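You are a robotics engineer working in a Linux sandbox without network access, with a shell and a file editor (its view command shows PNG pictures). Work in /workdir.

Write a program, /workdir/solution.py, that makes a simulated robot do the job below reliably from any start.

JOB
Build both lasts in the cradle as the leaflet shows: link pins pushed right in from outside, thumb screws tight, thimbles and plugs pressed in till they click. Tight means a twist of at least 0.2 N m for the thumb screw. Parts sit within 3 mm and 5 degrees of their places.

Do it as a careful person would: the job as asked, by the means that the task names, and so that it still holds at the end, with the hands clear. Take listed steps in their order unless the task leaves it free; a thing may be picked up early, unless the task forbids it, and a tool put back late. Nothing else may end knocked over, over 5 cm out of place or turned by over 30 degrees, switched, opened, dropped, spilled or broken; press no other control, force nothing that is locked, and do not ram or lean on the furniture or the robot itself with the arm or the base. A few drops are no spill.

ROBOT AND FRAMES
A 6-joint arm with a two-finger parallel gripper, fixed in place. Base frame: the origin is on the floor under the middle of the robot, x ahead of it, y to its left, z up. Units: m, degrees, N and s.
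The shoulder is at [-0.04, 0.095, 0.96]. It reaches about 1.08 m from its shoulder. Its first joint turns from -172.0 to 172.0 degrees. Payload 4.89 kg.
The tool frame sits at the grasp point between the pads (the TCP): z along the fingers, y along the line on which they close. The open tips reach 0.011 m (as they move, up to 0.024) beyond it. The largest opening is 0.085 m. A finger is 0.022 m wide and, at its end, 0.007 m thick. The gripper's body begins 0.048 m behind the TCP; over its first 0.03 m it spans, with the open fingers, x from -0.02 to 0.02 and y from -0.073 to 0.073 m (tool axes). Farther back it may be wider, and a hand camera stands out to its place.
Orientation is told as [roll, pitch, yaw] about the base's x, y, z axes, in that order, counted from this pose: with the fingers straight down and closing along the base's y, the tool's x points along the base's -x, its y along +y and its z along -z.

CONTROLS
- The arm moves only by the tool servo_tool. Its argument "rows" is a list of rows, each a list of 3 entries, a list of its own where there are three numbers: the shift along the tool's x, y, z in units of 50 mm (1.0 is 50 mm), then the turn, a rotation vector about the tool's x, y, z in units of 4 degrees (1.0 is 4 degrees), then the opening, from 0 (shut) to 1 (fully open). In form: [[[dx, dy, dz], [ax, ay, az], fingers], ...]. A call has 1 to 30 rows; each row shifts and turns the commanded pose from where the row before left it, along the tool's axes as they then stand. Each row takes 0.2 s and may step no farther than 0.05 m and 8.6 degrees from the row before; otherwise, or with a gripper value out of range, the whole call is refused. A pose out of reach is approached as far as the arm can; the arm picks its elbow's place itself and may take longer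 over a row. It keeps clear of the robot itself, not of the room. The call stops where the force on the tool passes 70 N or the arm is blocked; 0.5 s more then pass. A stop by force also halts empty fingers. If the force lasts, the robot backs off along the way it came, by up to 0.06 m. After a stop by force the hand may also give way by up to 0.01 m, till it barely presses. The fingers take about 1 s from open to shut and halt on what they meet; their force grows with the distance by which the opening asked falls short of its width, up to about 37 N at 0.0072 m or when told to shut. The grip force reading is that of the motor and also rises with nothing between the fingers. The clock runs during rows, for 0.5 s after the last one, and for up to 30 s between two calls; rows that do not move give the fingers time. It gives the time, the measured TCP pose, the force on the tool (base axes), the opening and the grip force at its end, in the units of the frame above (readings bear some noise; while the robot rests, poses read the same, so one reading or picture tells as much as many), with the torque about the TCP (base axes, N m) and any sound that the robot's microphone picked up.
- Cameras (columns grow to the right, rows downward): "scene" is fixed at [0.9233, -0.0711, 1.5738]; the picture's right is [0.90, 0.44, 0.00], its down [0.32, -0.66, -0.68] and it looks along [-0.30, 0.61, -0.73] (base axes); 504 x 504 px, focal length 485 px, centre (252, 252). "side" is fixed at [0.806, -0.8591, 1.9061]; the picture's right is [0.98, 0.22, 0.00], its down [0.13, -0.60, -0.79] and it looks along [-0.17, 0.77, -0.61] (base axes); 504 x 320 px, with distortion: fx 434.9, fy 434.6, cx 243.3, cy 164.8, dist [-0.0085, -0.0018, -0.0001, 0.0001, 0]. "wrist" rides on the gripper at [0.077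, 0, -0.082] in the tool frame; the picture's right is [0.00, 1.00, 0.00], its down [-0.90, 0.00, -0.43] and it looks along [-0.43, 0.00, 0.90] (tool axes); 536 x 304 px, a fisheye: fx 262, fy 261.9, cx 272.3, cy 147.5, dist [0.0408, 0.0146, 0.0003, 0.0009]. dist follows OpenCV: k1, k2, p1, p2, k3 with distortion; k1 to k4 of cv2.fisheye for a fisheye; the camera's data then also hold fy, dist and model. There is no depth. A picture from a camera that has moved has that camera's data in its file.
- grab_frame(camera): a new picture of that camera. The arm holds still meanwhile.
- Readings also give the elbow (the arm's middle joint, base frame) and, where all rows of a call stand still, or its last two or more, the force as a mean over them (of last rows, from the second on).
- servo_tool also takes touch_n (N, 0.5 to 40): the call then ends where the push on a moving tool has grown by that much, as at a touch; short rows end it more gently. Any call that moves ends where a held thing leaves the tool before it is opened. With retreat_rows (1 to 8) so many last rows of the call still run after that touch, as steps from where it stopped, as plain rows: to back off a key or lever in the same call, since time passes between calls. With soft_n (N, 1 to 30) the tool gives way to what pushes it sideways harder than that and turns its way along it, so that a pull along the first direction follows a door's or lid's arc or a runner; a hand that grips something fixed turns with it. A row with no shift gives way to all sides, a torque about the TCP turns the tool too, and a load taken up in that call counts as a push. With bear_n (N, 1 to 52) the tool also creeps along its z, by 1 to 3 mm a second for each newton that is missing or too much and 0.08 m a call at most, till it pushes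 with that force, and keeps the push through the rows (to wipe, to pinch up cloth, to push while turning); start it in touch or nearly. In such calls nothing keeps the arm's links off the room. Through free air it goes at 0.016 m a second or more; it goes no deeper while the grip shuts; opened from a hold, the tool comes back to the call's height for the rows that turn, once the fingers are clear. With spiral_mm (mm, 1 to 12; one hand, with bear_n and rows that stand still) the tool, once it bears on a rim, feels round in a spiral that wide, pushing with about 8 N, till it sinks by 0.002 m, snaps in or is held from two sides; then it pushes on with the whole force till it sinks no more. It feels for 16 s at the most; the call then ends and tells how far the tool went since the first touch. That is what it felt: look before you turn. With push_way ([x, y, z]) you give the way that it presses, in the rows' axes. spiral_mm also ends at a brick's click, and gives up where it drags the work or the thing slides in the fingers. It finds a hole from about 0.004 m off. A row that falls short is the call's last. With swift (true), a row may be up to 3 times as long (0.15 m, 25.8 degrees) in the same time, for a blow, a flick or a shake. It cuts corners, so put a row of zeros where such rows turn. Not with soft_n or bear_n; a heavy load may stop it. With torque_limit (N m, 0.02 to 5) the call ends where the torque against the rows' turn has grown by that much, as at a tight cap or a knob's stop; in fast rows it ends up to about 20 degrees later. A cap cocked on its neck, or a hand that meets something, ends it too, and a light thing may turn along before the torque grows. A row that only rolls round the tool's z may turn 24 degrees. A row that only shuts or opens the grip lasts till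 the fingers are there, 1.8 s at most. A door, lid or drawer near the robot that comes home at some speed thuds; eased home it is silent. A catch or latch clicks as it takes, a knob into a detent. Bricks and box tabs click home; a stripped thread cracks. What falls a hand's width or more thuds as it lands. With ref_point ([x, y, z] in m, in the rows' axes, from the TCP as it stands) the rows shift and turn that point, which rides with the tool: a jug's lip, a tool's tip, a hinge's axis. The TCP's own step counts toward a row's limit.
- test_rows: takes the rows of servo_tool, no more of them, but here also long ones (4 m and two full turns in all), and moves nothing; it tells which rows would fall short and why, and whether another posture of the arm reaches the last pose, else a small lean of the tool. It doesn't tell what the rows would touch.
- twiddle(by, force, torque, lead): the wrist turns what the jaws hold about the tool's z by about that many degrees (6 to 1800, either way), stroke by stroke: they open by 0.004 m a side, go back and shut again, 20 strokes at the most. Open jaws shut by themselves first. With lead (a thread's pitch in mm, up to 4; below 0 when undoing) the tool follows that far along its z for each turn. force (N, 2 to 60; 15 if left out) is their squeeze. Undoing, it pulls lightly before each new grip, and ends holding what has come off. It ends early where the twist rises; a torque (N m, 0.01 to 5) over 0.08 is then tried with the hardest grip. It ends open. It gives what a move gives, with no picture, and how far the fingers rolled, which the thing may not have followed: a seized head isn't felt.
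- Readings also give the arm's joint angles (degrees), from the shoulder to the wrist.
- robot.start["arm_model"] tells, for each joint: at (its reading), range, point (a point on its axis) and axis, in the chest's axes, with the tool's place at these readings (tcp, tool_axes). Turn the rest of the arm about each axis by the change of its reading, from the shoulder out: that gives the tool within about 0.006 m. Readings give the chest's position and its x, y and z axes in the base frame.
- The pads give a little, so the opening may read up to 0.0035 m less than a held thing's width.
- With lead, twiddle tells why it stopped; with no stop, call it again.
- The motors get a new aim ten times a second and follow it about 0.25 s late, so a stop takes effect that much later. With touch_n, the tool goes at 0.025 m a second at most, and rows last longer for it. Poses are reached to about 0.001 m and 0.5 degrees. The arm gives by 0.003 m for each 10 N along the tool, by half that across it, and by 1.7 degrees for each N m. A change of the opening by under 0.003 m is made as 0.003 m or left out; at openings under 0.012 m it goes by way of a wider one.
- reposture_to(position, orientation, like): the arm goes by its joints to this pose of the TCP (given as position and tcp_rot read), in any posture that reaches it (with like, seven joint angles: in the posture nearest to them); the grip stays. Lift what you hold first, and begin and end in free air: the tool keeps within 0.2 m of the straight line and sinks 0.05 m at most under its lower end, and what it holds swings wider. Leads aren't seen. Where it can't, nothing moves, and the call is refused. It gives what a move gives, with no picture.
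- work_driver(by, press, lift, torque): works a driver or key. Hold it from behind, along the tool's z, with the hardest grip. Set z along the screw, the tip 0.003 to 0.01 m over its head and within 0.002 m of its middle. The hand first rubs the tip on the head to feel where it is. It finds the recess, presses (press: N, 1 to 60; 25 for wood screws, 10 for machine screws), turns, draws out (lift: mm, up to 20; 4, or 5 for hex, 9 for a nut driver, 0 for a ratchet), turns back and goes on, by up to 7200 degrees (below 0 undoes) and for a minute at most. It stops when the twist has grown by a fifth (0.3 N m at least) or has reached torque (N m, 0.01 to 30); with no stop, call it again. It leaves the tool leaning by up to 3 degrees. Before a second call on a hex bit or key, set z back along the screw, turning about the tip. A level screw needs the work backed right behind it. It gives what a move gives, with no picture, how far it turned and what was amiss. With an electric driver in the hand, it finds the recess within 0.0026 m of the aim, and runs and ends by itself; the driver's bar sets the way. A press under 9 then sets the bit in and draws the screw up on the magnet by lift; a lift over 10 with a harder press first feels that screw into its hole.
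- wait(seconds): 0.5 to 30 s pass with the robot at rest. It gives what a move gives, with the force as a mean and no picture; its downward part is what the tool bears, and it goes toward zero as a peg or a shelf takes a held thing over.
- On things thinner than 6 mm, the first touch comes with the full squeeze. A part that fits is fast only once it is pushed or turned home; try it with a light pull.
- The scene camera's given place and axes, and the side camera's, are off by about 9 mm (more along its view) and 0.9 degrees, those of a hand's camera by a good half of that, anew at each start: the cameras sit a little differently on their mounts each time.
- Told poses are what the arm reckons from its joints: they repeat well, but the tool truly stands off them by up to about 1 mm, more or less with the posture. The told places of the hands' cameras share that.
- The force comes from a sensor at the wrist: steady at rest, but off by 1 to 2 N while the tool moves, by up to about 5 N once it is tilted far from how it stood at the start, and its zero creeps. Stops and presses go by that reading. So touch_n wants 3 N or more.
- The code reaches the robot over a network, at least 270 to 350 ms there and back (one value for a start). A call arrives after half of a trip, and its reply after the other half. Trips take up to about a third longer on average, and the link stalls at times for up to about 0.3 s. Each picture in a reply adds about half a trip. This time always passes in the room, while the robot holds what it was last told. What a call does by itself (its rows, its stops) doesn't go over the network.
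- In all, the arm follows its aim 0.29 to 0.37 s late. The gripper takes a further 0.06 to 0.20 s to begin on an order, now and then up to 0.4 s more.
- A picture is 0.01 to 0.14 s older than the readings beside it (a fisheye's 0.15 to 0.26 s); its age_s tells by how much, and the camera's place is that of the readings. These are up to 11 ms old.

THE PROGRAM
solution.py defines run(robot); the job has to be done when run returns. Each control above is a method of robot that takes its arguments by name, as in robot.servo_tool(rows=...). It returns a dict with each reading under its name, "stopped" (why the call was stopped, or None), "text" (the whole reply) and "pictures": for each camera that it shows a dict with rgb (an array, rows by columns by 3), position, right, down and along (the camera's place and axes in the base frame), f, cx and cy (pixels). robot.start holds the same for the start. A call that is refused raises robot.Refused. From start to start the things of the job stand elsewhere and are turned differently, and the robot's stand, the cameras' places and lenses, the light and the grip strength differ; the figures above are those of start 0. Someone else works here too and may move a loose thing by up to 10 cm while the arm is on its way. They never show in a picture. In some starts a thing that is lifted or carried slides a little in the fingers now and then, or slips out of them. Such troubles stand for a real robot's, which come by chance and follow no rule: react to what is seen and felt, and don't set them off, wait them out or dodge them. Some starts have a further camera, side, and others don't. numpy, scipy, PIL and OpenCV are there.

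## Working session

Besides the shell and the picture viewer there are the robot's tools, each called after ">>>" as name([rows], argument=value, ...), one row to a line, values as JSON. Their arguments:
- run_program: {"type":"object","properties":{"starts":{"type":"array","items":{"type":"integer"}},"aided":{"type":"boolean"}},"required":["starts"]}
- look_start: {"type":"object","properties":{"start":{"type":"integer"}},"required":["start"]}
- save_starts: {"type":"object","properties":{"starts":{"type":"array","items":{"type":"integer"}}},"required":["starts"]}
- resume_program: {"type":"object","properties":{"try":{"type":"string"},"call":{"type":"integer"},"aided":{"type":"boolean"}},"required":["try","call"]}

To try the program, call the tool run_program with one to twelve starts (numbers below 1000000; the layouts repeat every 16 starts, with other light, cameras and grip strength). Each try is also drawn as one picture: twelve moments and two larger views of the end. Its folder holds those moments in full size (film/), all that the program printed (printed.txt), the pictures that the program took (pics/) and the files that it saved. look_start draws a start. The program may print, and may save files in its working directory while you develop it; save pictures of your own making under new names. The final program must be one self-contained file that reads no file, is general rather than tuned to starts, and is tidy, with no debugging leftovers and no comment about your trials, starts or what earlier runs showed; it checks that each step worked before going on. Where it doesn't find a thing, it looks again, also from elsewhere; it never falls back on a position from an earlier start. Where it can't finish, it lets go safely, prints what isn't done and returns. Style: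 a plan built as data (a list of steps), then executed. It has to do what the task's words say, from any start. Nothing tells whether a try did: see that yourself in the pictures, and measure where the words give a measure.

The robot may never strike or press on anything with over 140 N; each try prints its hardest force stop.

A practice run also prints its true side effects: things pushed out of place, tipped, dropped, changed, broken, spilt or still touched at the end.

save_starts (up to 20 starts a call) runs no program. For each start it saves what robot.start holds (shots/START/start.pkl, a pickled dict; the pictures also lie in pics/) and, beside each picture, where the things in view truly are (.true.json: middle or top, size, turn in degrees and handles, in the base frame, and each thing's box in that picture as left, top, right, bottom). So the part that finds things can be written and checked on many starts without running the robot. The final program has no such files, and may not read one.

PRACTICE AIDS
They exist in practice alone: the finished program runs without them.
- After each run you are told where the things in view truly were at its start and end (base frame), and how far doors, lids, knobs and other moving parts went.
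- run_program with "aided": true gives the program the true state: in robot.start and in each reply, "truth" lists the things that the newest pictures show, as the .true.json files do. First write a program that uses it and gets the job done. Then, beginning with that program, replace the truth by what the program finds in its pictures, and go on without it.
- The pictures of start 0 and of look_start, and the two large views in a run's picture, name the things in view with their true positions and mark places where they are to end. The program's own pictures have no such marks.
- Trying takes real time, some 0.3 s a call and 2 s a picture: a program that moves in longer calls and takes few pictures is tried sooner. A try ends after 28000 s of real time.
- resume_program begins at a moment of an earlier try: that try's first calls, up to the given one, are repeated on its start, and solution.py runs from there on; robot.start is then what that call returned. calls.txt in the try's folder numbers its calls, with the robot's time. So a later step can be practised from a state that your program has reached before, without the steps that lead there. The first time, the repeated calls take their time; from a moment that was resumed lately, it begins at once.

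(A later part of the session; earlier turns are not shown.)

```bash
cd /workdir; cat src/f_grips.py src/g_handling.py
```

```text
# ---------------------------------------------------------------- grips

@dataclass(frozen=True)
class Handling:
    """How a kind of thing is held and brought to its seat, in mm."""
    hold: tuple           # x and z of the finger tips in the thing's frame, for building it in
    width: float          # between the pads, there
    opening: float        # of the fingers on their way in and out
    pinches: tuple        # further places to hold it by, as (point, closing direction, width)
    rests: tuple          # groups of attitudes in which it stays on the bench, the handiest first
    tip: tuple            # the point that has to find its place
    lead: float           # how far before its seat the thing may first touch
    aside: float = 0      # how far it keeps along x from its neighbour until then
    short: float = 0      # how far before its seat it is let go
    slack: float = 6      # how much earlier it may get there if it has slid in the fingers
    way: tuple = (0, 0, -1)


PIN_SLOPE = 5.06  # of a pin that lies on its head and its tip
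UPRIGHT, ON_REAR, ON_FRONT, SLOPING = [frame()], [frame(pitch=-90)], [frame(pitch=90)], [frame(pitch=PIN_SLOPE)]
ON_SIDE, ON_FACE, ON_HEAD = [frame(roll=-97), frame(roll=97)], [frame(roll=90), frame(roll=-90)], [frame(roll=180)]
LYING = [mm(z=4, pitch=pitch) for pitch in (-90, 90)]  # a round thing is let go a little over the bench
FOREPART_HANDLING = Handling(
    hold=(66, 4), width=82, opening=85, rests=(UPRIGHT, ON_REAR, ON_SIDE), tip=(70, 0, 0), lead=24,
    pinches=(((66, 0, 13), Y, 82), ((104, 0, 18), Y, 77), ((13, 0, 20), Y, 55),
             ((38, 16, 25), Z, 50), ((38, -16, 25), Z, 50)))
HANDLING = {
    "left forepart": FOREPART_HANDLING,
    "right forepart": FOREPART_HANDLING,
    "heel part": Handling(
        hold=(-55, 31), width=54, opening=72, rests=(UPRIGHT, ON_FRONT, ON_SIDE), tip=(-50, 0, 0), lead=24, aside=-2.5,
        pinches=(((-52, 0, 36), Y, 55), ((-16, 0, 30), Y, 53), ((-19, 14, 25), Z, 50), ((-19, -14, 25), Z, 50))),
    "cone block": Handling(
        hold=(38, 8), width=41, opening=62, rests=(UPRIGHT, ON_REAR, ON_SIDE), tip=(40, 0, 0), lead=21, aside=2.5,
        pinches=(((38, 0, 17), Y, 41), ((14, 0, 17), Y, 44), ((62, 0, 14), Y, 45),
                 ((30, 5, 22), Z, 45), ((30, -5, 22), Z, 45))),
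    "link plate": Handling(
        hold=(0, -14), width=6, opening=20, rests=(UPRIGHT, ON_FACE), tip=(0, 0, -44), lead=32,
        pinches=(((0, 0, -22), X, 58), ((0, 0, -22), Z, 44), ((0, 0, -8), Y, 6), ((0, 0, -36), Y, 6),
                 ((20, 0, -22), Y, 6), ((-20, 0, -22), Y, 6))),
    "link pin": Handling(
        hold=(-1.5, -8), width=13.5, opening=24, rests=(SLOPING,), tip=(61, 0, 0), lead=52, slack=3, way=(1, 0, 0),
        pinches=(((6.5, 0, 0), Y, 13.5), ((30, 0, 0), Y, 5.5), ((30.5, 0, 0), X, 61))),
    "thumb screw": Handling(
        hold=(0, -10), width=26, opening=40, rests=(LYING, ON_HEAD), tip=(0, 0, -57), lead=25, short=5.5,
        pinches=(((0, 0, -6.5), Y, 26), ((0, 0, -24), Y, 14), ((0, 0, -28.5), Z, 57))),
    "thimble": Handling(
        hold=(0, -9), width=21, opening=35, rests=(UPRIGHT, LYING, ON_HEAD), tip=(0, 0, -36), lead=34, short=7,
        pinches=(((0, 0, -3), Y, 21), ((0, 0, -20), Y, 13.6), ((0, 0, -18), Z, 36))),
    "plug": Handling(
        hold=(0, -6), width=16, opening=30, rests=(UPRIGHT, LYING, ON_HEAD), tip=(0, 0, -22), lead=15,
        short=4, slack=4, pinches=(((0, 0, -7), Y, 16), ((0, 0, -11), Z, 22), ((0, 0, -9.5), Y, 16))),
}
STEEPEST = 62  # the most that the tool leans


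@dataclass(frozen=True, eq=False)
class Grip:
    T: np.ndarray    # the tool's frame in the thing's
    width: float
    opening: float
    cost: float
    usual: bool = False
    builds: bool = False
    swivel: np.ndarray = None  # how the closing pads turn a part that stands askew between them

    def lowest(self, T):
        """The height of the hand's lowest corner with the thing at T."""
        return apply(T @ self.T, hand_boxes(self.width, self.opening)[1])[..., 2].min()

    def fouls(self, shape):
        """Whether the thing is in the way of the hand that is to hold it."""
        before, after = (apply(inv(T), shape.skin) / MM
                         for T in (self.T if self.swivel is None else self.swivel @ self.T, self.T))
        return not self.usual and (within(before, hand_boxes(self.opening)[0], 1)
                                   or within(after, finger_boxes(self.width * MM), -3))

    def has_room(self, T, room):
        tool = T @ self.T
        return in_reach(shifted(tool, 0.05 * Z)) and room.admit(tool, self.width, self.opening)


def from_above(x, z, width, pitch=0):
    """The tool's frame with the lowest corner of its finger tips at x and z, in mm."""
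    corner = 11 * abs(math.sin(math.radians(pitch)))
    return mm(x, 0, z + corner, pitch=pitch) @ FINGERS_DOWN @ frame((0, 0, -tip_reach(width * MM)))


@functools.cache
def grips_of(kind):
    """All ways of holding a kind of thing: the usual ones, and those for a thing that is hard to get at."""
    how, wooden = HANDLING[kind], kind in WOODEN
    (x, z), ups = how.hold, (0, 7) if wooden else (0, 3, 4.5) if kind == "link pin" else (0,)
    grips = [Grip(from_above(x, z + up, how.width, pitch), how.width, how.opening, abs(pitch) + up - 100, True, True)
             for pitch in (0, -8, 8, -16) for up in ups]
    depths, sides = ((14, 7), (0, 6, -6)) if wooden else ((9, 6, 3.5, 1.2), (0, 5, -5, 9.5, -9.5))
    for rank, (point, closing, width) in enumerate(how.pinches):
        opening, tip = min(width + (16 if wooden else 11), FULL_OPENING / MM), tip_reach(width * MM) / MM
        shifts = [(mm(side, 0, depth - tip, yaw=flip), 1.5 * (depths[0] - depth) + abs(side))
                  for depth, side, flip in itertools.product(depths, sides, (0, 180))]
        builds = rank == 0 and ROUND.get(kind) is Z
        frames = [mm(*point) @ spin(90 * np.cross(Y, closing)) @ frame(pitch=pitch) for pitch in np.arange(0, 360, 7.5)]
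        plain = [Grip(T @ U, width, opening, cost + 15 * min(rank, 2), builds=builds)
                 for T in frames for U, cost in shifts]
        grips += plain
        for skew in (12, -12, 24, -24, 36, -36) if wooden and closing is Y else ():
            swivel = mm(*point, yaw=skew) @ inv(mm(*point))
            grips += [Grip(grip.T, width, FULL_OPENING / MM, grip.cost + 2 * abs(skew), swivel=swivel)
                      for grip in plain if grip.T[2, 2] < -0.45]
    return grips


def twins(kind, T):
    """Frames at which a thing lies just as it does at T."""
    if kind not in ROUND:
        return [T, T @ frame(yaw=180)] if kind == "link plate" else [T]
    axis, level = ROUND[kind], np.cross(Z, T[:3, :3] @ ROUND[kind]) @ T[:3, :3]
    if norm(level) > 0.15:
        T = T @ spin(axis * math.degrees(math.atan2(np.cross(Y, level) @ axis, Y @ level)))
    return [T @ spin(axis * turn) for turn in (0, 180, 30, -30, 150, -150, 60, -60, 120, -120, 90, -90)]


def possible_grips(kind, T, goals, room, building):
    """The grips that have room at T and suit a goal's attitude, as (frame, grip, goal), the best first."""
    upright = stands(kind, T)
    grips = [grip for grip in grips_of(kind) if (grip.builds or not building) and (upright or grip.swivel is None)]
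    axes, costs = np.array([grip.T[:3, :3] for grip in grips]), np.array([grip.cost for grip in grips])
    ways = []
    for (rank, twin), goal in itertools.product(enumerate(twins(kind, T)), goals):
        early, late = (angle(axes[:, :, 2] @ U[:3, :3].T, -Z) for U in (twin, goal))
        slope = abs(90 - angle(axes[:, :, 1] @ twin[:3, :3].T, Z))
        total = costs + (early ** 2 + late ** 2) / 100 + slope + 2 * rank
        usable = (np.maximum(early, late) < STEEPEST) & (slope < 46)
        ways += [(total[k], twin, grips[k], goal) for k in np.flatnonzero(usable)]
    for _, twin, grip, goal in sorted(ways, key=lambda way: way[0]):
        twin = twin if grip.swivel is None else twin @ grip.swivel
        if (min(grip.lowest(twin), grip.lowest(goal)) > room.top[2, 3] + GROUND_GAP
                and grip.has_room(twin, room) and not grip.fouls(SHAPES[kind])):
            yield twin, grip, goal


def stands(kind, T):
    """Whether a wooden part stands upright on the bench."""
    return kind in WOODEN and angle(T[:3, 2], Z) < 1 and abs(T[2, 3] - BENCH_Z) < 3.5 * MM


def well_placed(kind, T):
    """Whether a thing lies so that its tilt is known well enough to build it in from there."""
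    if kind == "link pin":
        return abs(angle(T[:3, 0], Z) - 90 - PIN_SLOPE) < 0.7
    return kind not in WOODEN or stands(kind, T)


def direct_move(kind, T, seat, room):
    """How a thing can go straight from T to its seat, as (its frame, grip, its frame in the seat), or None."""
    short = HANDLING[kind].short * MM * Z
    for twin, grip, _ in itertools.islice(possible_grips(kind, T, [seat], room, True), 150):
        for goal in twins(kind, seat) if ROUND.get(kind) is Z else [seat]:
            if in_reach(shifted(goal @ grip.T, 0.05 * Z)) if grip.usual else grip.has_room(shifted(goal, short), room):
                return twin, grip, goal
    return None


def resting(kind, attitude, room):
    """The frame of a thing that rests in some attitude at the height of the bench, with its middle over the origin."""
    T = attitude @ frame(-SHAPES[kind].middle)
    return shifted(T, Z * (room.top[2, 3] + attitude[2, 3] - apply(T, SHAPES[kind].corners)[:, 2].min()))


def free_spots(kind, T, rest, room):
    """Frames at which a thing that rests so would be clear of all else, the handiest first."""
    shape, chart = SHAPES[kind], room.chart
    taken = (room.relief > 0) | (chart.x < -0.21) | (abs(chart.y) > 0.47)
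    space = cv2.distanceTransform(np.uint8(~taken), cv2.DIST_L2, 5) * chart.CELL
    chosen = (space > 0.02) & (chart.x < 0.11) & (np.indices(space.shape) % 4 == 0).all(0)
    places = chart.points(0)[chosen] * (1, 1, 0)
    distances = np.linalg.norm(places - apply(T, shape.middle) * (1, 1, 0), axis=1)
    costs = distances - 2.5 * np.minimum(space[chosen], shape.radius + 0.05)
    turns = sorted((frame(yaw=heading(chart.T) + yaw) @ rest for yaw in range(0, 360, 30)),
                   key=lambda U: norm(offset(T, U)[3:]))
    for place in places[costs.argsort()]:
        for spot in (shifted(U, place) for U in turns):
            if space[chart.cells(apply(spot, shape.skin))].min() > 0.008:
                yield spot


def detour(kind, T, seat, room, rests):
    """A move to the bench from where a thing can go on to its seat, by way of handier rests if need be, or None."""
    for level, attitudes in enumerate(rests):
        goals = [resting(kind, attitude, room) for attitude in attitudes]
        for twin, grip, rest in itertools.islice(possible_grips(kind, T, goals, room, False), 0, 25, 4):
            spots = itertools.islice(free_spots(kind, twin, rest, room), 600)
            for spot in itertools.islice((spot for spot in spots if grip.has_room(spot, room)), 0, 40, 3):
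                if (seat is None or well_placed(kind, spot) and direct_move(kind, spot, seat, room)
                        or detour(kind, spot, seat, room, rests[:level])):
                    return twin, grip, spot
    return None


# ---------------------------------------------------------------- taking and placing

IN_FINGERS = (8, 3, 8, 3, 8, 3)  # how far a held part may shift and turn, in mm and degrees


class Handler(Finder):
    """Takes things up, carries them and puts them in."""

    def __init__(self, hand):
        super().__init__(hand)
        self.grip, self.width, self.seen_in_hand = None, None, None

    def lose(self, thing, seat=None):
        """Forgets where a thing is, so that the next survey looks for it: first in this seat."""
        how = HANDLING[thing.kind]
        self.things.remove(thing)
        self.lost_at = thing.middle
        if seat is not None and thing.kind not in WOODEN:
            outs = np.arange(how.short, how.lead - 5, 7) if how.way[0] else (0, how.short)
            self.lost_in = [(thing.kind, seat @ frame(-np.array(how.way) * out * MM)) for out in outs]

    def inspect(self, thing):
        """Goes over a thing and measures where it lies."""
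        how = HANDLING[thing.kind]
        if thing.unsure:
            result = self.examine(thing.kind, thing.middle, self.others(thing), [thing.T])
            if not result:
                self.lose(thing)
                raise Trouble(f"the {thing.kind} is not where it was put")
            thing.T, thing.unsure = result.T, False
        if not (thing.tray or stands(thing.kind, thing.T)):
            return
        tool = thing.T @ from_above(*how.hold, how.width)
        if abs(last_joint(tool)) > 160:
            tool = tool @ frame(yaw=180)
        self.travel(pulled_in(shifted(tool, 0.1 * Z)), how.opening * MM)
        view = self.hand.look()
        if thing.tray:
            result = locate(thing.tray.shape, thing.tray.T, [view], (5, 5, 0, 0, 0, 3), 5)
            self.place_tray(thing.tray, result.T)
        else:
            result = locate(thing.shape, shifted(thing.T, Z * (self.top[2, 3] - thing.T[2, 3])), [view])
            thing.T = result.T
        if result.support < 0.6:
            raise Trouble(f"the {thing.kind} is not where it was")

    def miss(self, thing, tool, what):
        """Backs off from a grip that has failed."""
        self.hand.go(tool @ mm(z=-45), step=0.01)
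        self.misses.append(tool)
        self.lose(thing)
        raise Trouble(f"the fingers {what} the {thing.kind}")

    def take(self, thing, grip):
        hand, tool = self.hand, thing.T @ grip.T
        near = tool @ mm(z=-45)
        if norm(offset(hand.aim, near)[3:]) > 10 or norm((near - hand.aim)[:2, 3]) > 0.02:
            self.travel(self.raised(near), grip.opening * MM)
        if not hand.go(near, tool, opening=grip.opening * MM, step=0.005, touch_n=6):
            if norm(offset(hand.pose, tool)[:3]) > 3:
                self.miss(thing, tool, "met something on their way to")
            hand.shift(Z * (0.5 * MM + tip_reach(grip.width * MM) - tip_reach(grip.opening * MM)))
        hand.grip(0)
        if abs(hand.opening / MM - grip.width) > (8 if thing.kind in WOODEN else 3):
            hand.grip(grip.opening * MM)
            self.miss(thing, tool, "did not close on")
        # The pads centre the thing and square it up.
        self.in_hand = nudge(offset(hand.pose, tool) * (1, 0, 1, 0, 1, 0)) @ inv(grip.T)
        self.held, self.grip, self.width, self.seen_in_hand, thing.tray = thing, grip, hand.opening, None, None
        if grip.usual and stands(thing.kind, thing.T):
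            view = hand.look()
            self.in_hand = inv(hand.pose) @ locate(thing.shape, thing.T, [view], (2, 2, 0, 0, 0, 0.3), 6).T
            self.seen_in_hand = inv(hand.pose) @ locate(thing.shape, self.load, [view], IN_FINGERS, 3).T

    def holding(self):
        return not self.hand.slipped and self.hand.opening > self.width - 4 * MM

    def check_hold(self):
        if not self.holding():
            raise Trouble(f"the {self.held.kind} slipped out of the fingers")

    def watch_load(self, view):
        """Follows a held wooden part if it has slid in the fingers."""
        self.check_hold()
        if self.seen_in_hand is not None:
            unmoved = locate(self.held.shape, self.load, [view], (0.2,) * 6, 2)
            result = locate(self.held.shape, self.hand.pose @ self.seen_in_hand, [view], IN_FINGERS, 16)
            if result.support > max(0.5, unmoved.support + 0.28):
                seen = inv(self.hand.pose) @ result.T
                self.in_hand, self.seen_in_hand = seen @ inv(self.seen_in_hand) @ self.in_hand, seen

    @staticmethod
    def to_go(kind, T, seat):
        """How far the tip of a thing at T is before its place in a seat, and how far beside the way in, in mm."""
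        tip, way = np.array(HANDLING[kind].tip) * MM, seat[:3, :3] @ HANDLING[kind].way
        miss = (apply(seat, tip) - apply(T, tip)) / MM
        return miss @ way, norm(np.cross(miss, way))

    def entered(self, kind, T, seat):
        """Whether a piece of hardware at T is part of the way into a seat."""
        how, (left, beside) = HANDLING[kind], self.to_go(kind, T, seat)
        askew = angle(T[:3, :3] @ how.way, seat[:3, :3] @ how.way)
        return kind not in WOODEN and left < how.lead - 6 and beside < 4 and askew < 8

    def line_up(self, T, way):
        """Brings the held thing to T, its tip as true across the way in as the arm can."""
        hand, tip = self.hand, np.array(HANDLING[self.held.kind].tip) * MM
        hand.go(T @ inv(self.in_hand), step=0.01)
        for _ in range(2):
            self.check_hold()
            miss = apply(T, tip) - apply(self.load, tip)
            miss -= way * (miss @ way)
            if np.abs(miss).max() < 0.5 * MM:
                break
            hand.shift(miss)

    def bear_on(self, seat, way, **feel):
        """Pushes the held thing along a way for as long as it yields, and tells how far it still has to go."""
        while True:
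            before = self.to_go(self.held.kind, self.load, seat)[0]
            self.hand.go(rest=3, bear_n=7, push_way=(way @ self.hand.pose[:3, :3]).tolist(), **feel)
            self.check_hold()
            left, beside = self.to_go(self.held.kind, self.load, seat)
            if feel or left > before - 1 or left < HANDLING[self.held.kind].short + 2.5:
                return left, beside

    def put_in(self, seat):
        """Slides the held thing into its seat, feeling round for it if it stops short."""
        hand, kind = self.hand, self.held.kind
        how = HANDLING[kind]
        way = seat[:3, :3] @ how.way
        before = shifted(seat, -way * how.lead * MM)
        if how.aside and not hand.go(before @ mm(how.aside) @ inv(self.in_hand), step=0.005, touch_n=5):
            raise Trouble(f"the {kind} met something on its way down")
        for spiral in (4, 6):
            if not self.entered(kind, self.load, seat):
                self.line_up(before, way)
            hand.shift(way * (self.to_go(kind, self.load, seat)[0] - how.short + 2.5) * MM, step=0.0015, touch_n=5)
            self.check_hold()
            if self.to_go(kind, self.load, seat)[0] < how.short + 2.5:
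                return
            if kind in WOODEN and locate(self.held.shape, seat, [hand.look()], (2, 2, 0, 0, 0, 1), 5).support > 0.7:
                return  # it has slid down in the fingers
            for feel in ({}, {"spiral_mm": spiral}):
                left, beside = self.bear_on(seat, way, **feel)
                if left < how.short + how.slack and beside < spiral + 2:
                    return
            hand.shift(-way * max(how.lead - left, 3) * MM, step=0.003)
        raise Trouble(f"the {kind} does not go in")

    def let_go(self, T):
        hand, thing, self.held = self.hand, self.held, None
        thing.T = T
        hand.grip(self.grip.opening * MM)
        away = hand.aim @ mm(z=-45)
        hand.go(away, self.raised(away), step=0.025)
        return thing

    def set_down(self, spot):
        self.carry(shifted(spot, CARRY_HEIGHT * Z))
        self.hand.shift(-(CARRY_HEIGHT + 0.005) * Z, step=0.0015, touch_n=4)
        self.check_hold()
        thing = self.let_go(spot)
        thing.unsure = not stands(thing.kind, spot)

    def make_room(self, thing, seat):
        """Moves aside one of the loose parts that keep the fingers from a thing."""
        def gap(other):
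            return np.linalg.norm(other.corners[:, None] - apply(thing.T, thing.shape.skin[::4]), axis=2).min()

        def no_help(other):
            return not detour(thing.kind, thing.T, seat, self.obstacles(thing, other), HANDLING[thing.kind].rests)

        near = [other for kind in HANDLING for other in self.loose(kind) if other is not thing and gap(other) < 0.06]
        for other in sorted(near, key=lambda other: (no_help(other), other.kind == "thumb screw", gap(other))):
            self.inspect(other)
            move = detour(other.kind, other.T, None, self.obstacles(other), HANDLING[other.kind].rests)
            if move:
                other.T, grip, spot = move
                self.take(other, grip)
                thing.unsure = not (thing.tray or stands(thing.kind, thing.T))  # it may have leant on the other
                return self.set_down(spot)
        self.misses.append(frame(thing.middle))
        self.lose(thing)
        raise Trouble(f"the {thing.kind} can't be gripped where it lies")

    def fetch(self, kind, side, seat):
        """Takes up a loose thing so that it can go to a seat, and tells the frame that it is to have there."""
        thing = max(self.loose(kind), key=lambda thing: (not (thing.tray or stands(kind, thing.T)),
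                                                         side * thing.middle @ self.cradle[:3, 1]))
        for _ in range(6):
            self.inspect(thing)
            room = self.obstacles(thing)
            ready = thing.tray or self.entered(kind, thing.T, seat) or well_placed(kind, thing.T)
            direct = ready and direct_move(kind, thing.T, seat, room)
            move = direct or detour(kind, thing.T, seat, room, HANDLING[kind].rests)
            if not move:
                self.make_room(thing, seat)
                continue
            thing.T, grip, goal = move
            self.take(thing, grip)
            if direct:
                return goal
            self.set_down(goal)
        raise Trouble(f"the {kind} does not come to lie so that it can be built in")

    def free_hand(self, seat=None):
        """Sets down what the hand still holds, or notes that it has slipped, and lifts the hand clear."""
        hand, thing = self.hand, self.held
        if thing and self.holding():
            room = self.obstacles(thing)
            attitude = min(itertools.chain(UPRIGHT, *HANDLING[thing.kind].rests), key=lambda U: (U @ self.grip.T)[2, 2])
            for spot in free_spots(thing.kind, self.load, resting(thing.kind, attitude, room), room):
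                if self.grip.has_room(spot, room):
                    return self.set_down(spot)
        if thing:
            self.let_go(self.load)
            self.lose(thing, seat if seat is not None and norm(offset(seat, thing.T)[:3]) < 75 else None)
        hand.go(self.raised(hand.aim))
```

```bash
cd /workdir; cat src/h_job.py src/i_run.py
```

```text
# ---------------------------------------------------------------- the job

SIDES = {LEFT: "left", RIGHT: "right"}
FOREPART = {side: f"{name} forepart" for side, name in SIDES.items()}
TWIST = 0.35  # N m, for the thumb screws
# Where a last is pinched: x, y (outwards) and z of the middle between the finger tips, and the width there, in mm.
PINCHES = {"joint": (0, 0, 44, 48), "front pin": (10, 7.3, 32, 68.5), "rear pin": (-10, 7, 32, 66),
           "toe": (100, -2.2, 23, 72.5), "heel": (-60, 0, 40, 50.5)}


class Builder(Handler):
    """The steps of the leaflet."""

    def __init__(self, hand):
        super().__init__(hand)
        self.bound_for, self.latest = None, None

    def part(self, kind, side):
        kind = FOREPART[side] if kind == "forepart" else kind
        return next((thing for thing in self.things if thing.side == side and thing.kind == kind), None)

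    def nominal(self, side):
        return self.cradle @ mm(JOINT_X, side * LAST_Y)

    def joint(self, side):
        """The frame in the middle of the link plate's slot."""
        rear = apply(self.part("heel part", side).T, (-0.029, 0, 0))
        front = apply(self.part("forepart", side).T, (0.029, 0, 0))
        return frame((rear + front) / 2, math.degrees(math.atan2(*(front - rear)[1::-1])))

    def seat(self, kind, side, host):
        """Where a thing belongs, going by the parts that are in."""
        if host is None:
            return self.nominal(side) @ mm(-0.5)
        base = self.joint(side) if host == "joint" else self.part(host, side).T
        if kind == "heel part":
            return self.nominal(side) @ mm(offset(self.nominal(side), base)[0] - 0.5)
        if kind == "link pin":
            x, y = (PIN_X, 40.5) if host == "forepart" else (-PIN_X, 39.5)
            return base @ mm(x, side * y, PIN_Z, yaw=-90 * side)
        return base @ {"link plate": mm(z=66), "cone block": mm(CONE_X, 0, SHELF_Z), "thumb screw": mm(SCREW_X, 0, 101),
                       "thimble": mm(THIMBLE_X, 0, 101), "plug": mm(PLUG_X, side * PLUG_Y, 51)}[kind]

    def measure(self, side, *views):
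        """Refines the frames of a last's forepart and heel part, and gives those that don't show where they were."""
        covers = [thing.corners for thing in self.things
                  if thing.built and thing.kind not in ("heel part", *FOREPART.values())]
        if self.held:
            covers.append(apply(self.load, self.held.shape.corners))
        views, unseen = [view.without(covers) for view in views], []
        for part in filter(None, (self.part("forepart", side), self.part("heel part", side))):
            result = locate(part.shape, part.T, views, (2, 2, 0, 0, 0, 1.5), 5)
            if result.count > 20 and result.support > 0.4:
                part.T = result.T
            else:
                unseen.append(part)
        return unseen

    def look_at_last(self, side):
        """Measures a last: by its slot, or by both of its ends once the cone block covers that."""
        views = []
        for x in (-45, 10) if self.part("cone block", side) else (10,):
            target = self.nominal(side) @ mm(x, 0, SHELF_Z)
            self.travel(vantage(target[:3, 3], 0.17, heading(target), 15), 0.06)
            views.append(self.hand.look())
        return self.measure(side, *views)

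    def undo(self, thing, why):
        """Gives up a thing that has turned out not to be in its seat."""
        self.lose(thing, thing.T)
        raise Trouble(f"the {thing.kind} {why}")

    def build_in(self, side, kind, host=None):
        """Fetches a thing and puts it into its seat in a last; host is the part that the seat is in."""
        kind = FOREPART[side] if kind == "forepart" else kind
        how, seat = HANDLING[kind], self.seat(kind, side, host)
        self.bound_for = seat
        turn = inv(seat) @ self.fetch(kind, side, seat)
        if not self.entered(kind, self.load, seat):
            hover = 52 if how.aside else how.lead + 6
            self.carry(seat @ mm(how.aside) @ frame(-np.array(how.way) * hover * MM) @ turn)
            view = self.hand.look()
            self.watch_load(view)
            if how.short:
                self.measure(side, view)
                seat = self.seat(kind, side, host)
        self.hand.clicks = 0
        self.put_in(seat @ turn)
        self.latest = thing = self.let_go(seat)
        thing.built, thing.side, self.misses = True, side, []
        if kind in WOODEN and thing in self.look_at_last(side):
            self.undo(thing, "is not in its place")

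    def square_up(self, side, *places):
        """Pinches a last at some places. That brings it to the middle of its pegs and drives a pin right in."""
        hand = self.hand
        for place in places:
            self.look_at_last(side)
            x, y, z, width = PINCHES[place]
            pinched = self.part("forepart" if x > 0 else "heel part", side).T if x else self.joint(side)
            ahead = offset(self.nominal(side), pinched)[0]
            tool = self.nominal(side) @ mm(ahead, side * y) @ from_above(x, z, width)
            wide = min((width + 15) * MM, FULL_OPENING)
            self.travel(shifted(tool, 0.035 * Z), wide)
            if not hand.go(tool, step=0.003, touch_n=5):
                raise Trouble(f"the fingers met something at the {place}")
            hand.grip((width - 5) * MM)
            felt = hand.opening / MM
            if abs(ahead) > 0.7:
                hand.shift(-ahead * MM * self.cradle[:3, 0], step=0.0005, touch_n=10)
            hand.grip(wide)
            if abs(felt - width) > 3:
                raise Trouble(f"the last measures {felt:.0f} mm at the {place} instead of {width:.0f}")
        self.look_at_last(side)

    def push_home(self, side, place):
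        """Drives the pin that has just been set in right home."""
        try:
            self.square_up(side, place)
        except Trouble as trouble:
            self.undo(self.latest, f"is not right in: {trouble}")

    def tighten(self, side):
        """Turns the screw that has just been set in till it takes the twist."""
        hand, screw = self.hand, self.latest
        self.travel(screw.T @ from_above(0, 25, 26), 0.038)
        rolled = 0
        for _ in range(5):
            down = min(rolled / 360 * THREAD_PITCH, 5)
            self.move(screw.T @ from_above(0, -5 - down, 26), opening=0.038, step=0.005)
            rolled += hand.twiddle(600, TWIST)
            if "torque asked for" in (hand.stopped or "") and rolled > 1000:
                return
        self.undo(screw, f"of the {SIDES[side]} last does not come tight")

    def press(self, side):
        """Presses the plug or thimble that has just been set in home, with the shut finger tips."""
        hand, thing = self.hand, self.latest
        top = thing.T @ from_above(0, 0, 0)
        self.travel(shifted(top, 0.03 * Z))
        hand.grip(0)
        for push in (28, 40):
            if hand.go(shifted(top, 0.004 * Z), step=0.002, touch_n=push):
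                hand.shift(-0.019 * Z, step=0.001, touch_n=push)
            proud = (hand.pose[2, 3] - top[2, 3]) / MM
            hand.go(shifted(top, 0.03 * Z), step=0.01)
            if hand.clicks and abs(proud) < 3:
                return
        if abs(proud) > 1.5:
            self.undo(thing, f"of the {SIDES[side]} last does not click in")

    def check_last(self, side):
        """Squares a last up, and checks that it stands in its place."""
        self.square_up(side, "heel", "toe", "rear pin", "front pin")
        for part in (self.part("forepart", side), self.part("heel part", side)):
            miss = offset(self.nominal(side) @ frame(part.shape.middle), part.T @ frame(part.shape.middle))
            shift, turn = norm(miss[:2]), norm(miss[3:])
            if shift > 2.8 or turn > 4:
                raise Trouble(f"the {part.kind} stands {shift:.1f} mm and {turn:.1f} degrees off its place")

    def recover(self):
        """Frees the hand, and looks anew where everything is."""
        self.free_hand(self.bound_for)
        if self.cradle is not None:
            self.survey()
            for side in (LEFT, RIGHT):
                if self.part("forepart", side):
                    self.look_at_last(side)


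# ---------------------------------------------------------------- the plan

ATTEMPTS = 5

# The leaflet's steps. Each is done on the left last and then on the right one: (what it is for, its actions).
# An action is a method of Builder with the arguments that follow the side.
LEAFLET = [
    ("set in the {} forepart", [(Builder.build_in, "forepart")]),
    ("set in the {} heel part", [(Builder.build_in, "heel part", "forepart"), (Builder.square_up, "joint")]),
    ("put in the {} link plate", [(Builder.build_in, "link plate", "joint"), (Builder.square_up, "joint")]),
    ("push in the {} front pin", [(Builder.build_in, "link pin", "forepart"), (Builder.push_home, "front pin")]),
    ("push in the {} rear pin", [(Builder.build_in, "link pin", "heel part"), (Builder.push_home, "rear pin")]),
    ("set on the {} cone block", [(Builder.build_in, "cone block", "joint")]),
    ("tighten the {} thumb screw", [(Builder.build_in, "thumb screw", "forepart"), (Builder.tighten,)]),
    ("press in the {} plug", [(Builder.build_in, "plug", "forepart"), (Builder.press,)]),
    ("press in the {} thimble", [(Builder.build_in, "thimble", "heel part"), (Builder.press,)]),
    ("square up the {} last", [(Builder.check_last,)]),
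]


def make_plan():
    """All steps in their order, as (what it is for, [(action, arguments...), ...])."""
    plan = [("find the cradle", [(Builder.find_cradle,)]), ("find the parts", [(Builder.survey,)])]
    for (text, actions), (side, name) in itertools.product(LEAFLET, SIDES.items()):
        plan.append((text.format(name), [(action, side, *details) for action, *details in actions]))
    return plan


def carry_out(builder, actions):
    """Does one step. After a trouble it looks again and goes on; from the top if the step's part is not in."""
    done, count = 0, sum(thing.built for thing in builder.things)
    for attempt in range(ATTEMPTS):
        try:
            if attempt:
                builder.recover()
            if sum(thing.built for thing in builder.things) == count:
                done = 0
            for action, *details in actions[done:]:
                action(builder, *details)
                done += 1
            return True
        except (Trouble, builder.hand.robot.Refused, ValueError, cv2.error) as trouble:
            print(f"Trouble: {trouble}")
    return False


def run(robot):
    builder, plan = Builder(Hand(robot)), make_plan()
    while plan and carry_out(builder, plan[0][1]):
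        plan.pop(0)
    for _ in range(2):
        with contextlib.suppress(Trouble, robot.Refused):
            builder.free_hand()
            break
    print("Not done: " + "; ".join(text for text, _ in plan) if plan else "Both lasts are built.")
```

```bash
cd /workdir; sed -n 64p runs/034_start55/log.txt; ls runs/034_start55 runs/034_start55/film; grep -n "^ *4[2-4]\b" runs/034_start55/calls.txt | cut -c1-1500; cat dev/spy.py dev/trace.py dev/cfg.py | head -220
```

```text
   [43] 117s servo 18  p=[622.0, 554.1, 836.9] r=[-3.4, -2.4, 46.3] F=[-3.3, -0.6, 2.6] M=[-0.01, -0.12, 0.0] o=29.6 g=0.1 stops so far: 1, the hardest at 70 N / stopped in row 15: the force on the tool passed its limit at 70 N (the readings are from after the stop); the commanded pose is now the measured one
runs/034_start55:
calls.txt
cases.pkl
film
film.png
log.txt
pics
pics.pkl
printed.txt
solution.py
state_0.pkl
state_126.pkl
state_14.pkl
state_151.pkl
state_170.pkl
state_192.pkl
state_211.pkl
state_233.pkl
state_24.pkl
state_254.pkl
state_274.pkl
state_290.pkl
state_309.pkl
state_327.pkl
state_345.pkl
state_361.pkl
state_37.pkl
state_377.pkl
state_394.pkl
state_409.pkl
state_448.pkl
state_93.pkl

runs/034_start55/film:
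00_0s.png
01_39s.png
02_93s.png
03_141s.png
04_234s.png
05_330s.png
06_523s.png
07_728s.png
08_986s.png
09_1171s.png
10_1372s.png
11_1545s.png
42:42 113.1 s grab_frame
43:43 117.4 s servo_tool
44:44 119.6 s servo_tool
# ---------------------------------------------------------------- DEV HARNESS
import pickle, time, traceback
np.set_printoptions(precision=2, suppress=True, linewidth=200)
_log = None
def log(*a):
    global _log
    if _log is None: _log = open('log.txt', 'w')
    print(*a, file=_log, flush=True)
class Spy:
    def __init__(s, robot, first=0, verbose=True):
        s.r = robot; s.start = robot.start; s.Refused = robot.Refused; s.n = first; s.pics = []; s.verbose = verbose; s.truth = robot.start.get('truth'); s.tag = ''
        s.last = robot.start
    def __getattr__(s, name):
        f = getattr(s.r, name)
        def call(**kw):
            rep = f(**kw); s.n += 1
            if rep.get('truth'): s.truth = rep['truth']
            if name == 'grab_frame':
                d = dict(rep['pictures'][kw['camera']]); d.update(n=s.n, camera=kw['camera'], tag=s.tag, truth=rep.get('truth'), tcp=s.last['position'], tcp_rot=s.last['tcp_rot'], opening=s.last['opening'])
                s.pics.append(d)
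                if s.verbose: log(f'   [{s.n}] picture {len(s.pics)-1}')
            elif name != 'test_rows':
                s.last = rep
                if s.verbose:
                    opts = {k: (np.round(v, 2).tolist() if not isinstance(v, bool) else v) for k, v in kw.items() if k != 'rows'}
                    extra = ' / '.join(l for l in rep['text'].splitlines() if l and l.split(':')[0] not in ('time_s','position','tcp_rot','force','moment','opening','grip_force','joint angles','elbow','chest position','chest axes',"joints allow a turn about the tool's z of"))
                    log(f"   [{s.n}] {rep['time_s']:.0f}s {name[:5]} {len(kw.get('rows', []))} {opts or ''} p={np.round(np.array(rep['position'])*1000,1).tolist()} r={rep['tcp_rot']} F={rep['force']} M={rep['moment']} o={rep['opening']*1000:.1f} g={rep['grip_force']} {extra}")
            return rep
        return call
    def save(s):
        pickle.dump(s.pics, open('pics.pkl', 'wb'))
# ---- tracing
import sys
NAMES = {'thimble':'steel thimble','plug':'size plug'}
CUR = {}
def _kind(shape): return next((k for k, s in SHAPES.items() if s is shape), '?')
def _truth_of(kind, middle):
    c = [t for t in (CUR['spy'].truth or []) if t['name'] == NAMES.get(kind, kind)]
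    return min(c, key=lambda t: norm(np.array(t['centre'])-middle)) if c else None
def _c(p): return (apply(inv(CUR['b'].cradle), p)*1000).round().astype(int).tolist()
def _err(kind, T):
    m = apply(T, SHAPES[kind].middle); t = _truth_of(kind, m)
    return '' if t is None else 'err %s %.1f tilt %s' % (((m-t['centre']) @ T[:3,:3]*1000).round(1), wrap(heading(T)-t['yaw']), t['tilt'])
_locate = locate
def locate(shape, T, views, *a, **k):
    r = _locate(shape, T, views, *a, **k)
    who = sys._getframe(1).f_code.co_name
    if who not in ('search', '<listcomp>', 'fit_lying'):
        log(f"  fit {who} {_kind(shape)} v={r.values.round(1)} s={r.support:.2f} n={r.count} at {offset(CUR['b'].cradle, r.T)[[0,1,5]].round(1)} {_err(_kind(shape), r.T)}")
    return r
_fit_lying = fit_lying
def fit_lying(kind, *a, **k):
    rs = _fit_lying(kind, *a, **k); CUR['fits'] = rs
    return rs
_guesses = guesses
def guesses(kind, point, views, things, turns):
    t0 = time.process_time(); rs = _guesses(kind, point, views, things, turns); r = sorted(rs, key=lambda p: -p[0])
    log(f"  guess {kind} near {_c(point)} views {len(views)} best {r[0][0]:.2f} at {_c(apply(r[0][1], SHAPES[kind].middle))} {time.process_time()-t0:.0f}s")
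    return rs
_look = Hand.look
def look(self):
    v = _look(self); b = CUR['b']; d = CUR['spy'].pics[-1]
    d['who'] = sys._getframe(1).f_code.co_name
    if b.held:
        d['held'] = b.held.kind; d['in_hand'] = b.in_hand
        m = apply(b.load, b.held.shape.middle); t = _truth_of(b.held.kind, m)
        if t: 
            e = (t['centre']-m) @ self.pose[:3,:3]*1000
            log(f"  HELD {b.held.kind} [{CUR['spy'].n}] truth-belief in tool {e.round(1)} tilt {t['tilt']}" + (' SLID' if norm(e) > 2.5 else ''))
    return v
Hand.look = look
def _wrap(cls, name, before=None, after=None):
    f = getattr(cls, name)
    def g(self, *a, **k):
        if before: before(self, *a, **k)
        r = f(self, *a, **k)
        if after: after(self, *a, **k)
        return r
    g.__name__ = name
    setattr(cls, name, g)
def _lined(self, T, way):
    tip = np.array(HANDLING[self.held.kind].tip)*MM
    log('  lined', offset(T @ frame(tip), self.load @ frame(tip)).round(1))
_wrap(Handler, 'line_up', after=_lined)
_wrap(Handler, 'let_go', before=lambda s, T: log('  letgo', s.held.kind, offset(T, s.load).round(1), 'at', _c(apply(T, s.held.shape.middle))))
_wrap(Handler, 'take', before=lambda s, t, g: log(f"  TAKE {t.kind} at {_c(t.middle)} w={g.width} cost={g.cost:.0f} lean={angle((t.T@g.T)[:3,2],-Z):.0f} {_err(t.kind, t.T)}"))
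_wrap(Finder, 'survey', before=lambda s: log('  SURVEY', CUR['spy'].n, dict(s.missing()) if s.loose('tray') else ''))
_wrap(Handler, 'make_room', before=lambda s, t, g: log('  MAKE ROOM', t.kind))
_examine = Finder.examine
CASES = []
def examine(self, kind, point, things, hints=()):
    n = CUR['spy'].n; r = _examine(self, kind, point, things, hints)
    q = r or next(iter(CUR.pop('fits', [])), None)
    if q: log(f"  LYING {kind} {'' if r else 'NO '}s={q.support:.2f} n={q.count} at {_c(apply(q.T, SHAPES[kind].middle))} z-axis {q.T[:3,2].round(2)} {_err(kind, q.T)}")
    CASES.append(dict(kind=kind, point=point, things=[(t.kind, t.T.copy()) for t in things], hints=list(hints), first=n, last=CUR['spy'].n, T=r and r.T, truth=CUR['spy'].truth))
    pickle.dump(CASES, open('cases.pkl', 'wb'))
    return r
Finder.examine = examine
_Trouble_init = Trouble.__init__
def _init(self, *a): log('TROUBLE', f"[{CUR['spy'].n}]", *a); _Trouble_init(self, *a)
Trouble.__init__ = _init
def snap(b, index):
    ix = lambda t: b.things.index(t) if t in b.things else None
    things = [{k: (('ref', ix(v)) if isinstance(v, Thing) else v) for k, v in vars(t).items()} for t in b.things]
    own = {k: (('ref', ix(v)) if isinstance(v, Thing) else vars(v) if isinstance(v, Grip) else v) for k, v in vars(b).items() if k not in ('hand', 'things')}
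    hand = {k: v for k, v in vars(b.hand).items() if k in ('white', 'mount', 'aim', 'asked', 'clicks')}
    pickle.dump(dict(index=index, things=things, own=own, hand=hand, white=b.hand.white, mount=b.hand.mount, cradle=b.cradle), open(f"state_{CUR['spy'].n}.pkl", 'wb'))
def restore(b, path):
    s = pickle.load(open(path, 'rb'))
    b.things = [Thing(d['kind'], d['T']) for d in s['things']]
    de = lambda v: b.things[v[1]] if isinstance(v, tuple) and len(v) == 2 and isinstance(v[0], str) and v[0] == 'ref' else v
    for t, d in zip(b.things, s['things']):
        vars(t).update({k: de(v) for k, v in d.items()})
        if t.in_tray is not None: t.in_tray = [U for k, U in IN_TRAY + TRAY_FITTINGS if np.allclose(U, t.in_tray)][0]
    vars(b).update({k: de(v) for k, v in s['own'].items()}); vars(b.hand).update(s['hand'])
    b.misses = []
    if b.grip: b.grip = Grip(**b.grip)
    return s['index']
def report(b):
    for t in CUR['spy'].truth or []:
        p = apply(inv(b.cradle), t['centre'])*1000
        if abs(p[0]) < 150 and abs(p[1]) < 130: log('  TRUTH', t['name'], p.round(1), 'yaw', round(wrap(t['yaw']-heading(b.cradle))), 'tilt', t['tilt'])
def run(robot):
    first = RESUME[1] if RESUME else 0
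    spy = Spy(robot, first); b = Builder(Hand(spy)); CUR.update(spy=spy, b=b)
    plan = make_plan(); start = restore(b, f'/workdir/runs/{RESUME[0]}/state_{first}.pkl') if RESUME else 0
    try:
        if BEFORE: BEFORE(b)
        for i, (text, actions) in list(enumerate(plan))[start:STOP]:
            log(f"== STEP {i} [{spy.n}] {text}"); snap(b, i); spy.save(); CUR['step'] = i
            if not carry_out(b, actions):
                print('NOT DONE', text); log('== GAVE UP'); break
        b.free_hand()
        if AFTER: AFTER(b)
        if b.cradle is not None and STOP is None:
            b.look_from(vantage(apply(b.cradle, (0, 0, 0.03)), 0.28, heading(b.cradle), 15)); log('== END'); report(b)
    except Exception: log(traceback.format_exc()); print(traceback.format_exc()[-400:])
    finally: spy.save()
RESUME = STOP = AFTER = BEFORE = None
```

View /workdir/runs/034_start55/film/03_141s.png

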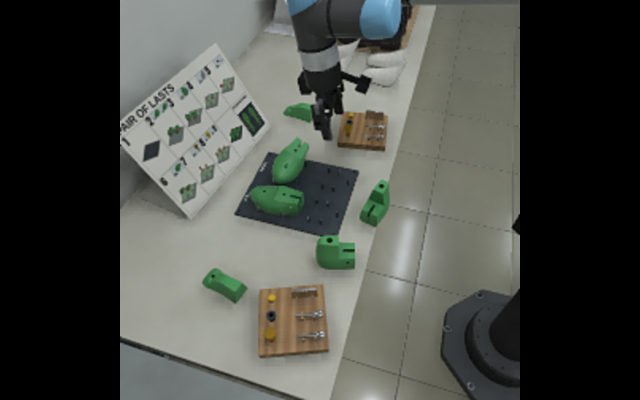

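```bash
cd /workdir; ls runs/034_start55/pics | head -40; cat runs/034_start55/printed.txt; sed -n 110,150p runs/034_start55/log.txt | cut -c1-200
```

```text
000_scene.json
000_scene.png
000_side.json
000_side.png
000_wrist.json
000_wrist.png
003_wrist.json
003_wrist.png
005_wrist.json
005_wrist.png
008_wrist.json
008_wrist.png
011_wrist.json
011_wrist.png
014_wrist.json
014_wrist.png
016_wrist.json
016_wrist.png
019_wrist.json
019_wrist.png
022_wrist.json
022_wrist.png
024_wrist.json
024_wrist.png
027_wrist.json
027_wrist.png
029_wrist.json
029_wrist.png
032_wrist.json
032_wrist.png
035_wrist.json
035_wrist.png
039_wrist.json
039_wrist.png
042_wrist.json
042_wrist.png
050_wrist.json
050_wrist.png
052_wrist.json
052_wrist.png
Trouble: the arm did not get to where it was sent (stopped in row 15: the force on the tool passed its limit at 70 N (the readings are from after the stop); the commanded pose is now the measured one)
   [80] 250s servo 7  p=[717.6, 464.3, 857.7] r=[-0.2, 0.3, 74.7] F=[0.1, 0.1, 0.4] M=[-0.02, 0.03, 0.02] o=85.3 g=0.1 mean force: [0.37, 0.2, 0.01] / stops so far: 1, the hardest at 70 N
   [81] picture 30
  fit inspect right forepart v=[-0.1 -0.5  0.   0.   0.   0. ] s=1.00 n=278 at [  -3.8 -238.6   30. ] err [ 0.2 -0.7  1.6] 0.0 tilt 0
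  TAKE right forepart at [60, -200, 20] w=82 cost=-100 lean=0 err [ 0.2 -0.7  1.6] 0.0 tilt 0
   [82] 256s servo 24 {'touch_n': 6} p=[717.7, 463.8, 757.7] r=[-0.3, 0.3, 74.7] F=[-0.4, 0.0, 0.4] M=[0.01, -0.04, 0.03] o=85.3 g=0.1 mean force: [-0.25, 0.07, 0.48] / stops so far: 1, the hardest at
   [83] 258s servo 1  p=[717.7, 463.8, 758.0] r=[-0.2, 0.3, 74.7] F=[-0.1, 0.2, 0.6] M=[0.01, -0.2, 0.0] o=81.9 g=38.0 mean force: [-0.35, 0.01, 0.9] / stops so far: 1, the hardest at 70 N
   [84] picture 31
  HELD right forepart [84] truth-belief in tool [-0.1 -1.1  0.6] tilt 0
  fit take right forepart v=[-0.2 -0.2  0.   0.   0.   0. ] s=0.95 n=195 at [  -3.8 -238.9   30.1] err [-0.2  0.1  0.6] 0.1 tilt 0
  fit take right forepart v=[-0.1  0.   0.2 -0.2 -0.4  0.1] s=0.95 n=199 at [  -3.6 -239.    30.2] err [-0.3  0.1  0.8] 0.1 tilt 0
   [85] 263s servo 16  p=[604.4, 557.2, 794.9] r=[-0.4, 0.5, 44.5] F=[-0.6, -0.4, -3.3] M=[0.04, -0.06, 0.02] o=81.9 g=37.9 mean force: [-0.19, -0.14, -3.18] / stops so far: 1, the hardest at 70 N
   [86] picture 32
  HELD right forepart [86] truth-belief in tool [0.3 0.1 1.5] tilt 0
  fit watch_load right forepart v=[-0.2 -0.  -0.1 -0.  -0.  -0. ] s=0.98 n=203 at [-27.6 -59.7  -0.2] err [ 0.1 -0.1  1.4] -0.2 tilt 0
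  fit watch_load right forepart v=[-0.1 -0.1 -0.2  0.1  0.3 -0.1] s=0.98 n=203 at [-27.6 -59.7  -0.2] err [ 0.1 -0.2  1.4] -0.2 tilt 0
   [87] 265s servo 3  p=[604.8, 557.3, 789.6] r=[-0.4, 0.5, 44.5] F=[0.0, 0.0, -3.0] M=[0.0, 0.01, 0.02] o=81.9 g=37.6 mean force: [-0.05, -0.03, -3.07] / stops so far: 1, the hardest at 70 N
   [88] 267s servo 3  p=[604.0, 556.4, 789.3] r=[-0.4, 0.5, 44.5] F=[0.2, 0.0, -3.3] M=[0.0, 0.04, 0.02] o=81.9 g=37.3 mean force: [0.14, -0.05, -3.12] / stops so far: 1, the hardest at 70 N
  lined [-0.3 -0.1 -0.7 -0.2  0.2 -0.1]
   [89] 272s servo 20 {'touch_n': 5} p=[603.5, 556.4, 766.2] r=[-0.2, 0.3, 44.5] F=[0.5, 0.0, -2.2] M=[0.02, 0.07, 0.0] o=81.9 g=38.3 mean force: [-0.37, -0.23, 1.06] / stops so far: 1, the hardest at
  letgo right forepart [-0.5  0.4  0.2 -0.   0.  -0.1] at [46, -59, 28]
   [90] 274s servo 1  p=[603.6, 556.4, 766.3] r=[-0.2, 0.3, 44.5] F=[0.1, 0.0, 0.4] M=[0.0, 0.04, 0.02] o=85.3 g=0.0 mean force: [0.09, 0.0, -0.25] / stops so far: 1, the hardest at 70 N
   [91] 276s servo 8  p=[603.5, 556.3, 894.7] r=[-0.2, 0.3, 44.5] F=[0.1, 0.4, -0.1] M=[-0.06, 0.04, 0.01] o=85.3 g=0.0 mean force: [-0.14, 0.33, 0.04] / stops so far: 1, the hardest at 70 N
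   [92] 279s servo 8  p=[581.4, 532.4, 868.1] r=[0.0, 15.0, 45.0] F=[0.5, 0.0, 1.1] M=[0.03, 0.06, 0.02] o=60.3 g=0.0 mean force: [0.73, 0.06, 0.29] / stops so far: 1, the hardest at 70 N
   [93] picture 33
  fit measure right forepart v=[-0.5  0.   0.   0.   0.  -0.2] s=0.98 n=243 at [-28.5 -59.8  -0.2] err [-0.2  0.4  1.6] -0.2 tilt 0
== STEP 4 [93] set in the left heel part
   [94] 284s servo 15  p=[297.0, 595.5, 892.7] r=[-0.1, -0.1, 61.6] F=[0.6, 0.0, -0.1] M=[0.0, 0.12, 0.02] o=72.3 g=0.0 mean force: [0.32, 0.07, -0.08] / stops so far: 1, the hardest at 70 N
   [95] picture 34
  fit inspect heel part v=[-0.2  0.4  0.   0.   0.  -0.6] s=0.99 n=230 at [-204.2  170.1 -163.9] err [-0.4  0.1  1.7] 0.1 tilt 0
  TAKE heel part at [-159, 183, 39] w=55 cost=10 lean=0 err [-0.4  0.1  1.7] 0.1 tilt 0
   [96] 291s servo 24 {'touch_n': 6} p=[296.1, 593.5, 790.3] r=[-0.1, -0.1, 61.1] F=[-0.1, 0.0, 0.5] M=[0.01, 0.0, 0.03] o=72.3 g=0.0 mean force: [0.04, 0.01, 0.29] / stops so far: 1, the hardest at 7
   [97] 293s servo 1  p=[296.2, 593.5, 790.5] r=[-0.1, -0.1, 61.1] F=[-0.3, 0.1, 0.2] M=[-0.01, 0.0, 0.03] o=54.3 g=38.2 mean force: [0.01, -0.19, 0.46] / stops so far: 1, the hardest at 70 N
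   [98] 296s servo 9  p=[285.4, 604.4, 804.0] r=[-0.1, -0.1, 44.8] F=[0.4, 0.2, -2.0] M=[-0.01, 0.07, 0.02] o=54.1 g=36.5 mean force: [0.19, -0.18, -2.1] / stops so far: 1, the hardest at 70 N
   [99] 299s servo 15 {'touch_n': 4} p=[285.4, 604.4, 792.6] r=[-0.1, -0.1, 44.8] F=[0.2, 0.1, -1.9] M=[-0.01, 0.04, 0.02] o=54.1 g=36.7 stops so far: 1, the hardest at 70 N / stopped in row 11: the f
  letgo heel part [-0.5 -0.2  2.1  0.1 -0.  -0.2] at [-160, 200, 39]
   [100] 301s servo 1  p=[285.4, 604.5, 792.6] r=[-0.1, -0.1, 44.8] F=[-0.2, 0.3, 0.7] M=[-0.05, -0.01, 0.02] o=71.2 g=0.1 mean force: [-0.09, 0.16, 0.01] / stops so far: 1, the hardest at 70 N
   [101] 303s servo 7  p=[285.1, 603.9, 893.6] r=[-0.1, -0.1, 44.8] F=[-0.3, -0.2, -0.4] M=[0.04, -0.01, 0.0] o=71.2 g=0.1 mean force: [-0.3, -0.17, -0.15] / stops so far: 1, the hardest at 70 N
   [102] 306s servo 7  p=[286.7, 605.1, 892.7] r=[0.3, 0.1, 45.3] F=[-0.1, 0.0, 0.1] M=[0.01, 0.01, 0.02] o=71.2 g=0.0 mean force: [-0.18, 0.0, -0.15] / stops so far: 1, the hardest at 70 N
   [103] picture 35
  fit inspect heel part v=[-0.2  0.1  0.   0.   0.  -0.3] s=0.99 n=229 at [-206.6  200.2  179.7] err [ 0.8 -0.5  1.7] -0.4 tilt 0
  TAKE heel part at [-160, 200, 39] w=54 cost=-100 lean=0 err [ 0.8 -0.5  1.7] -0.4 tilt 0
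```

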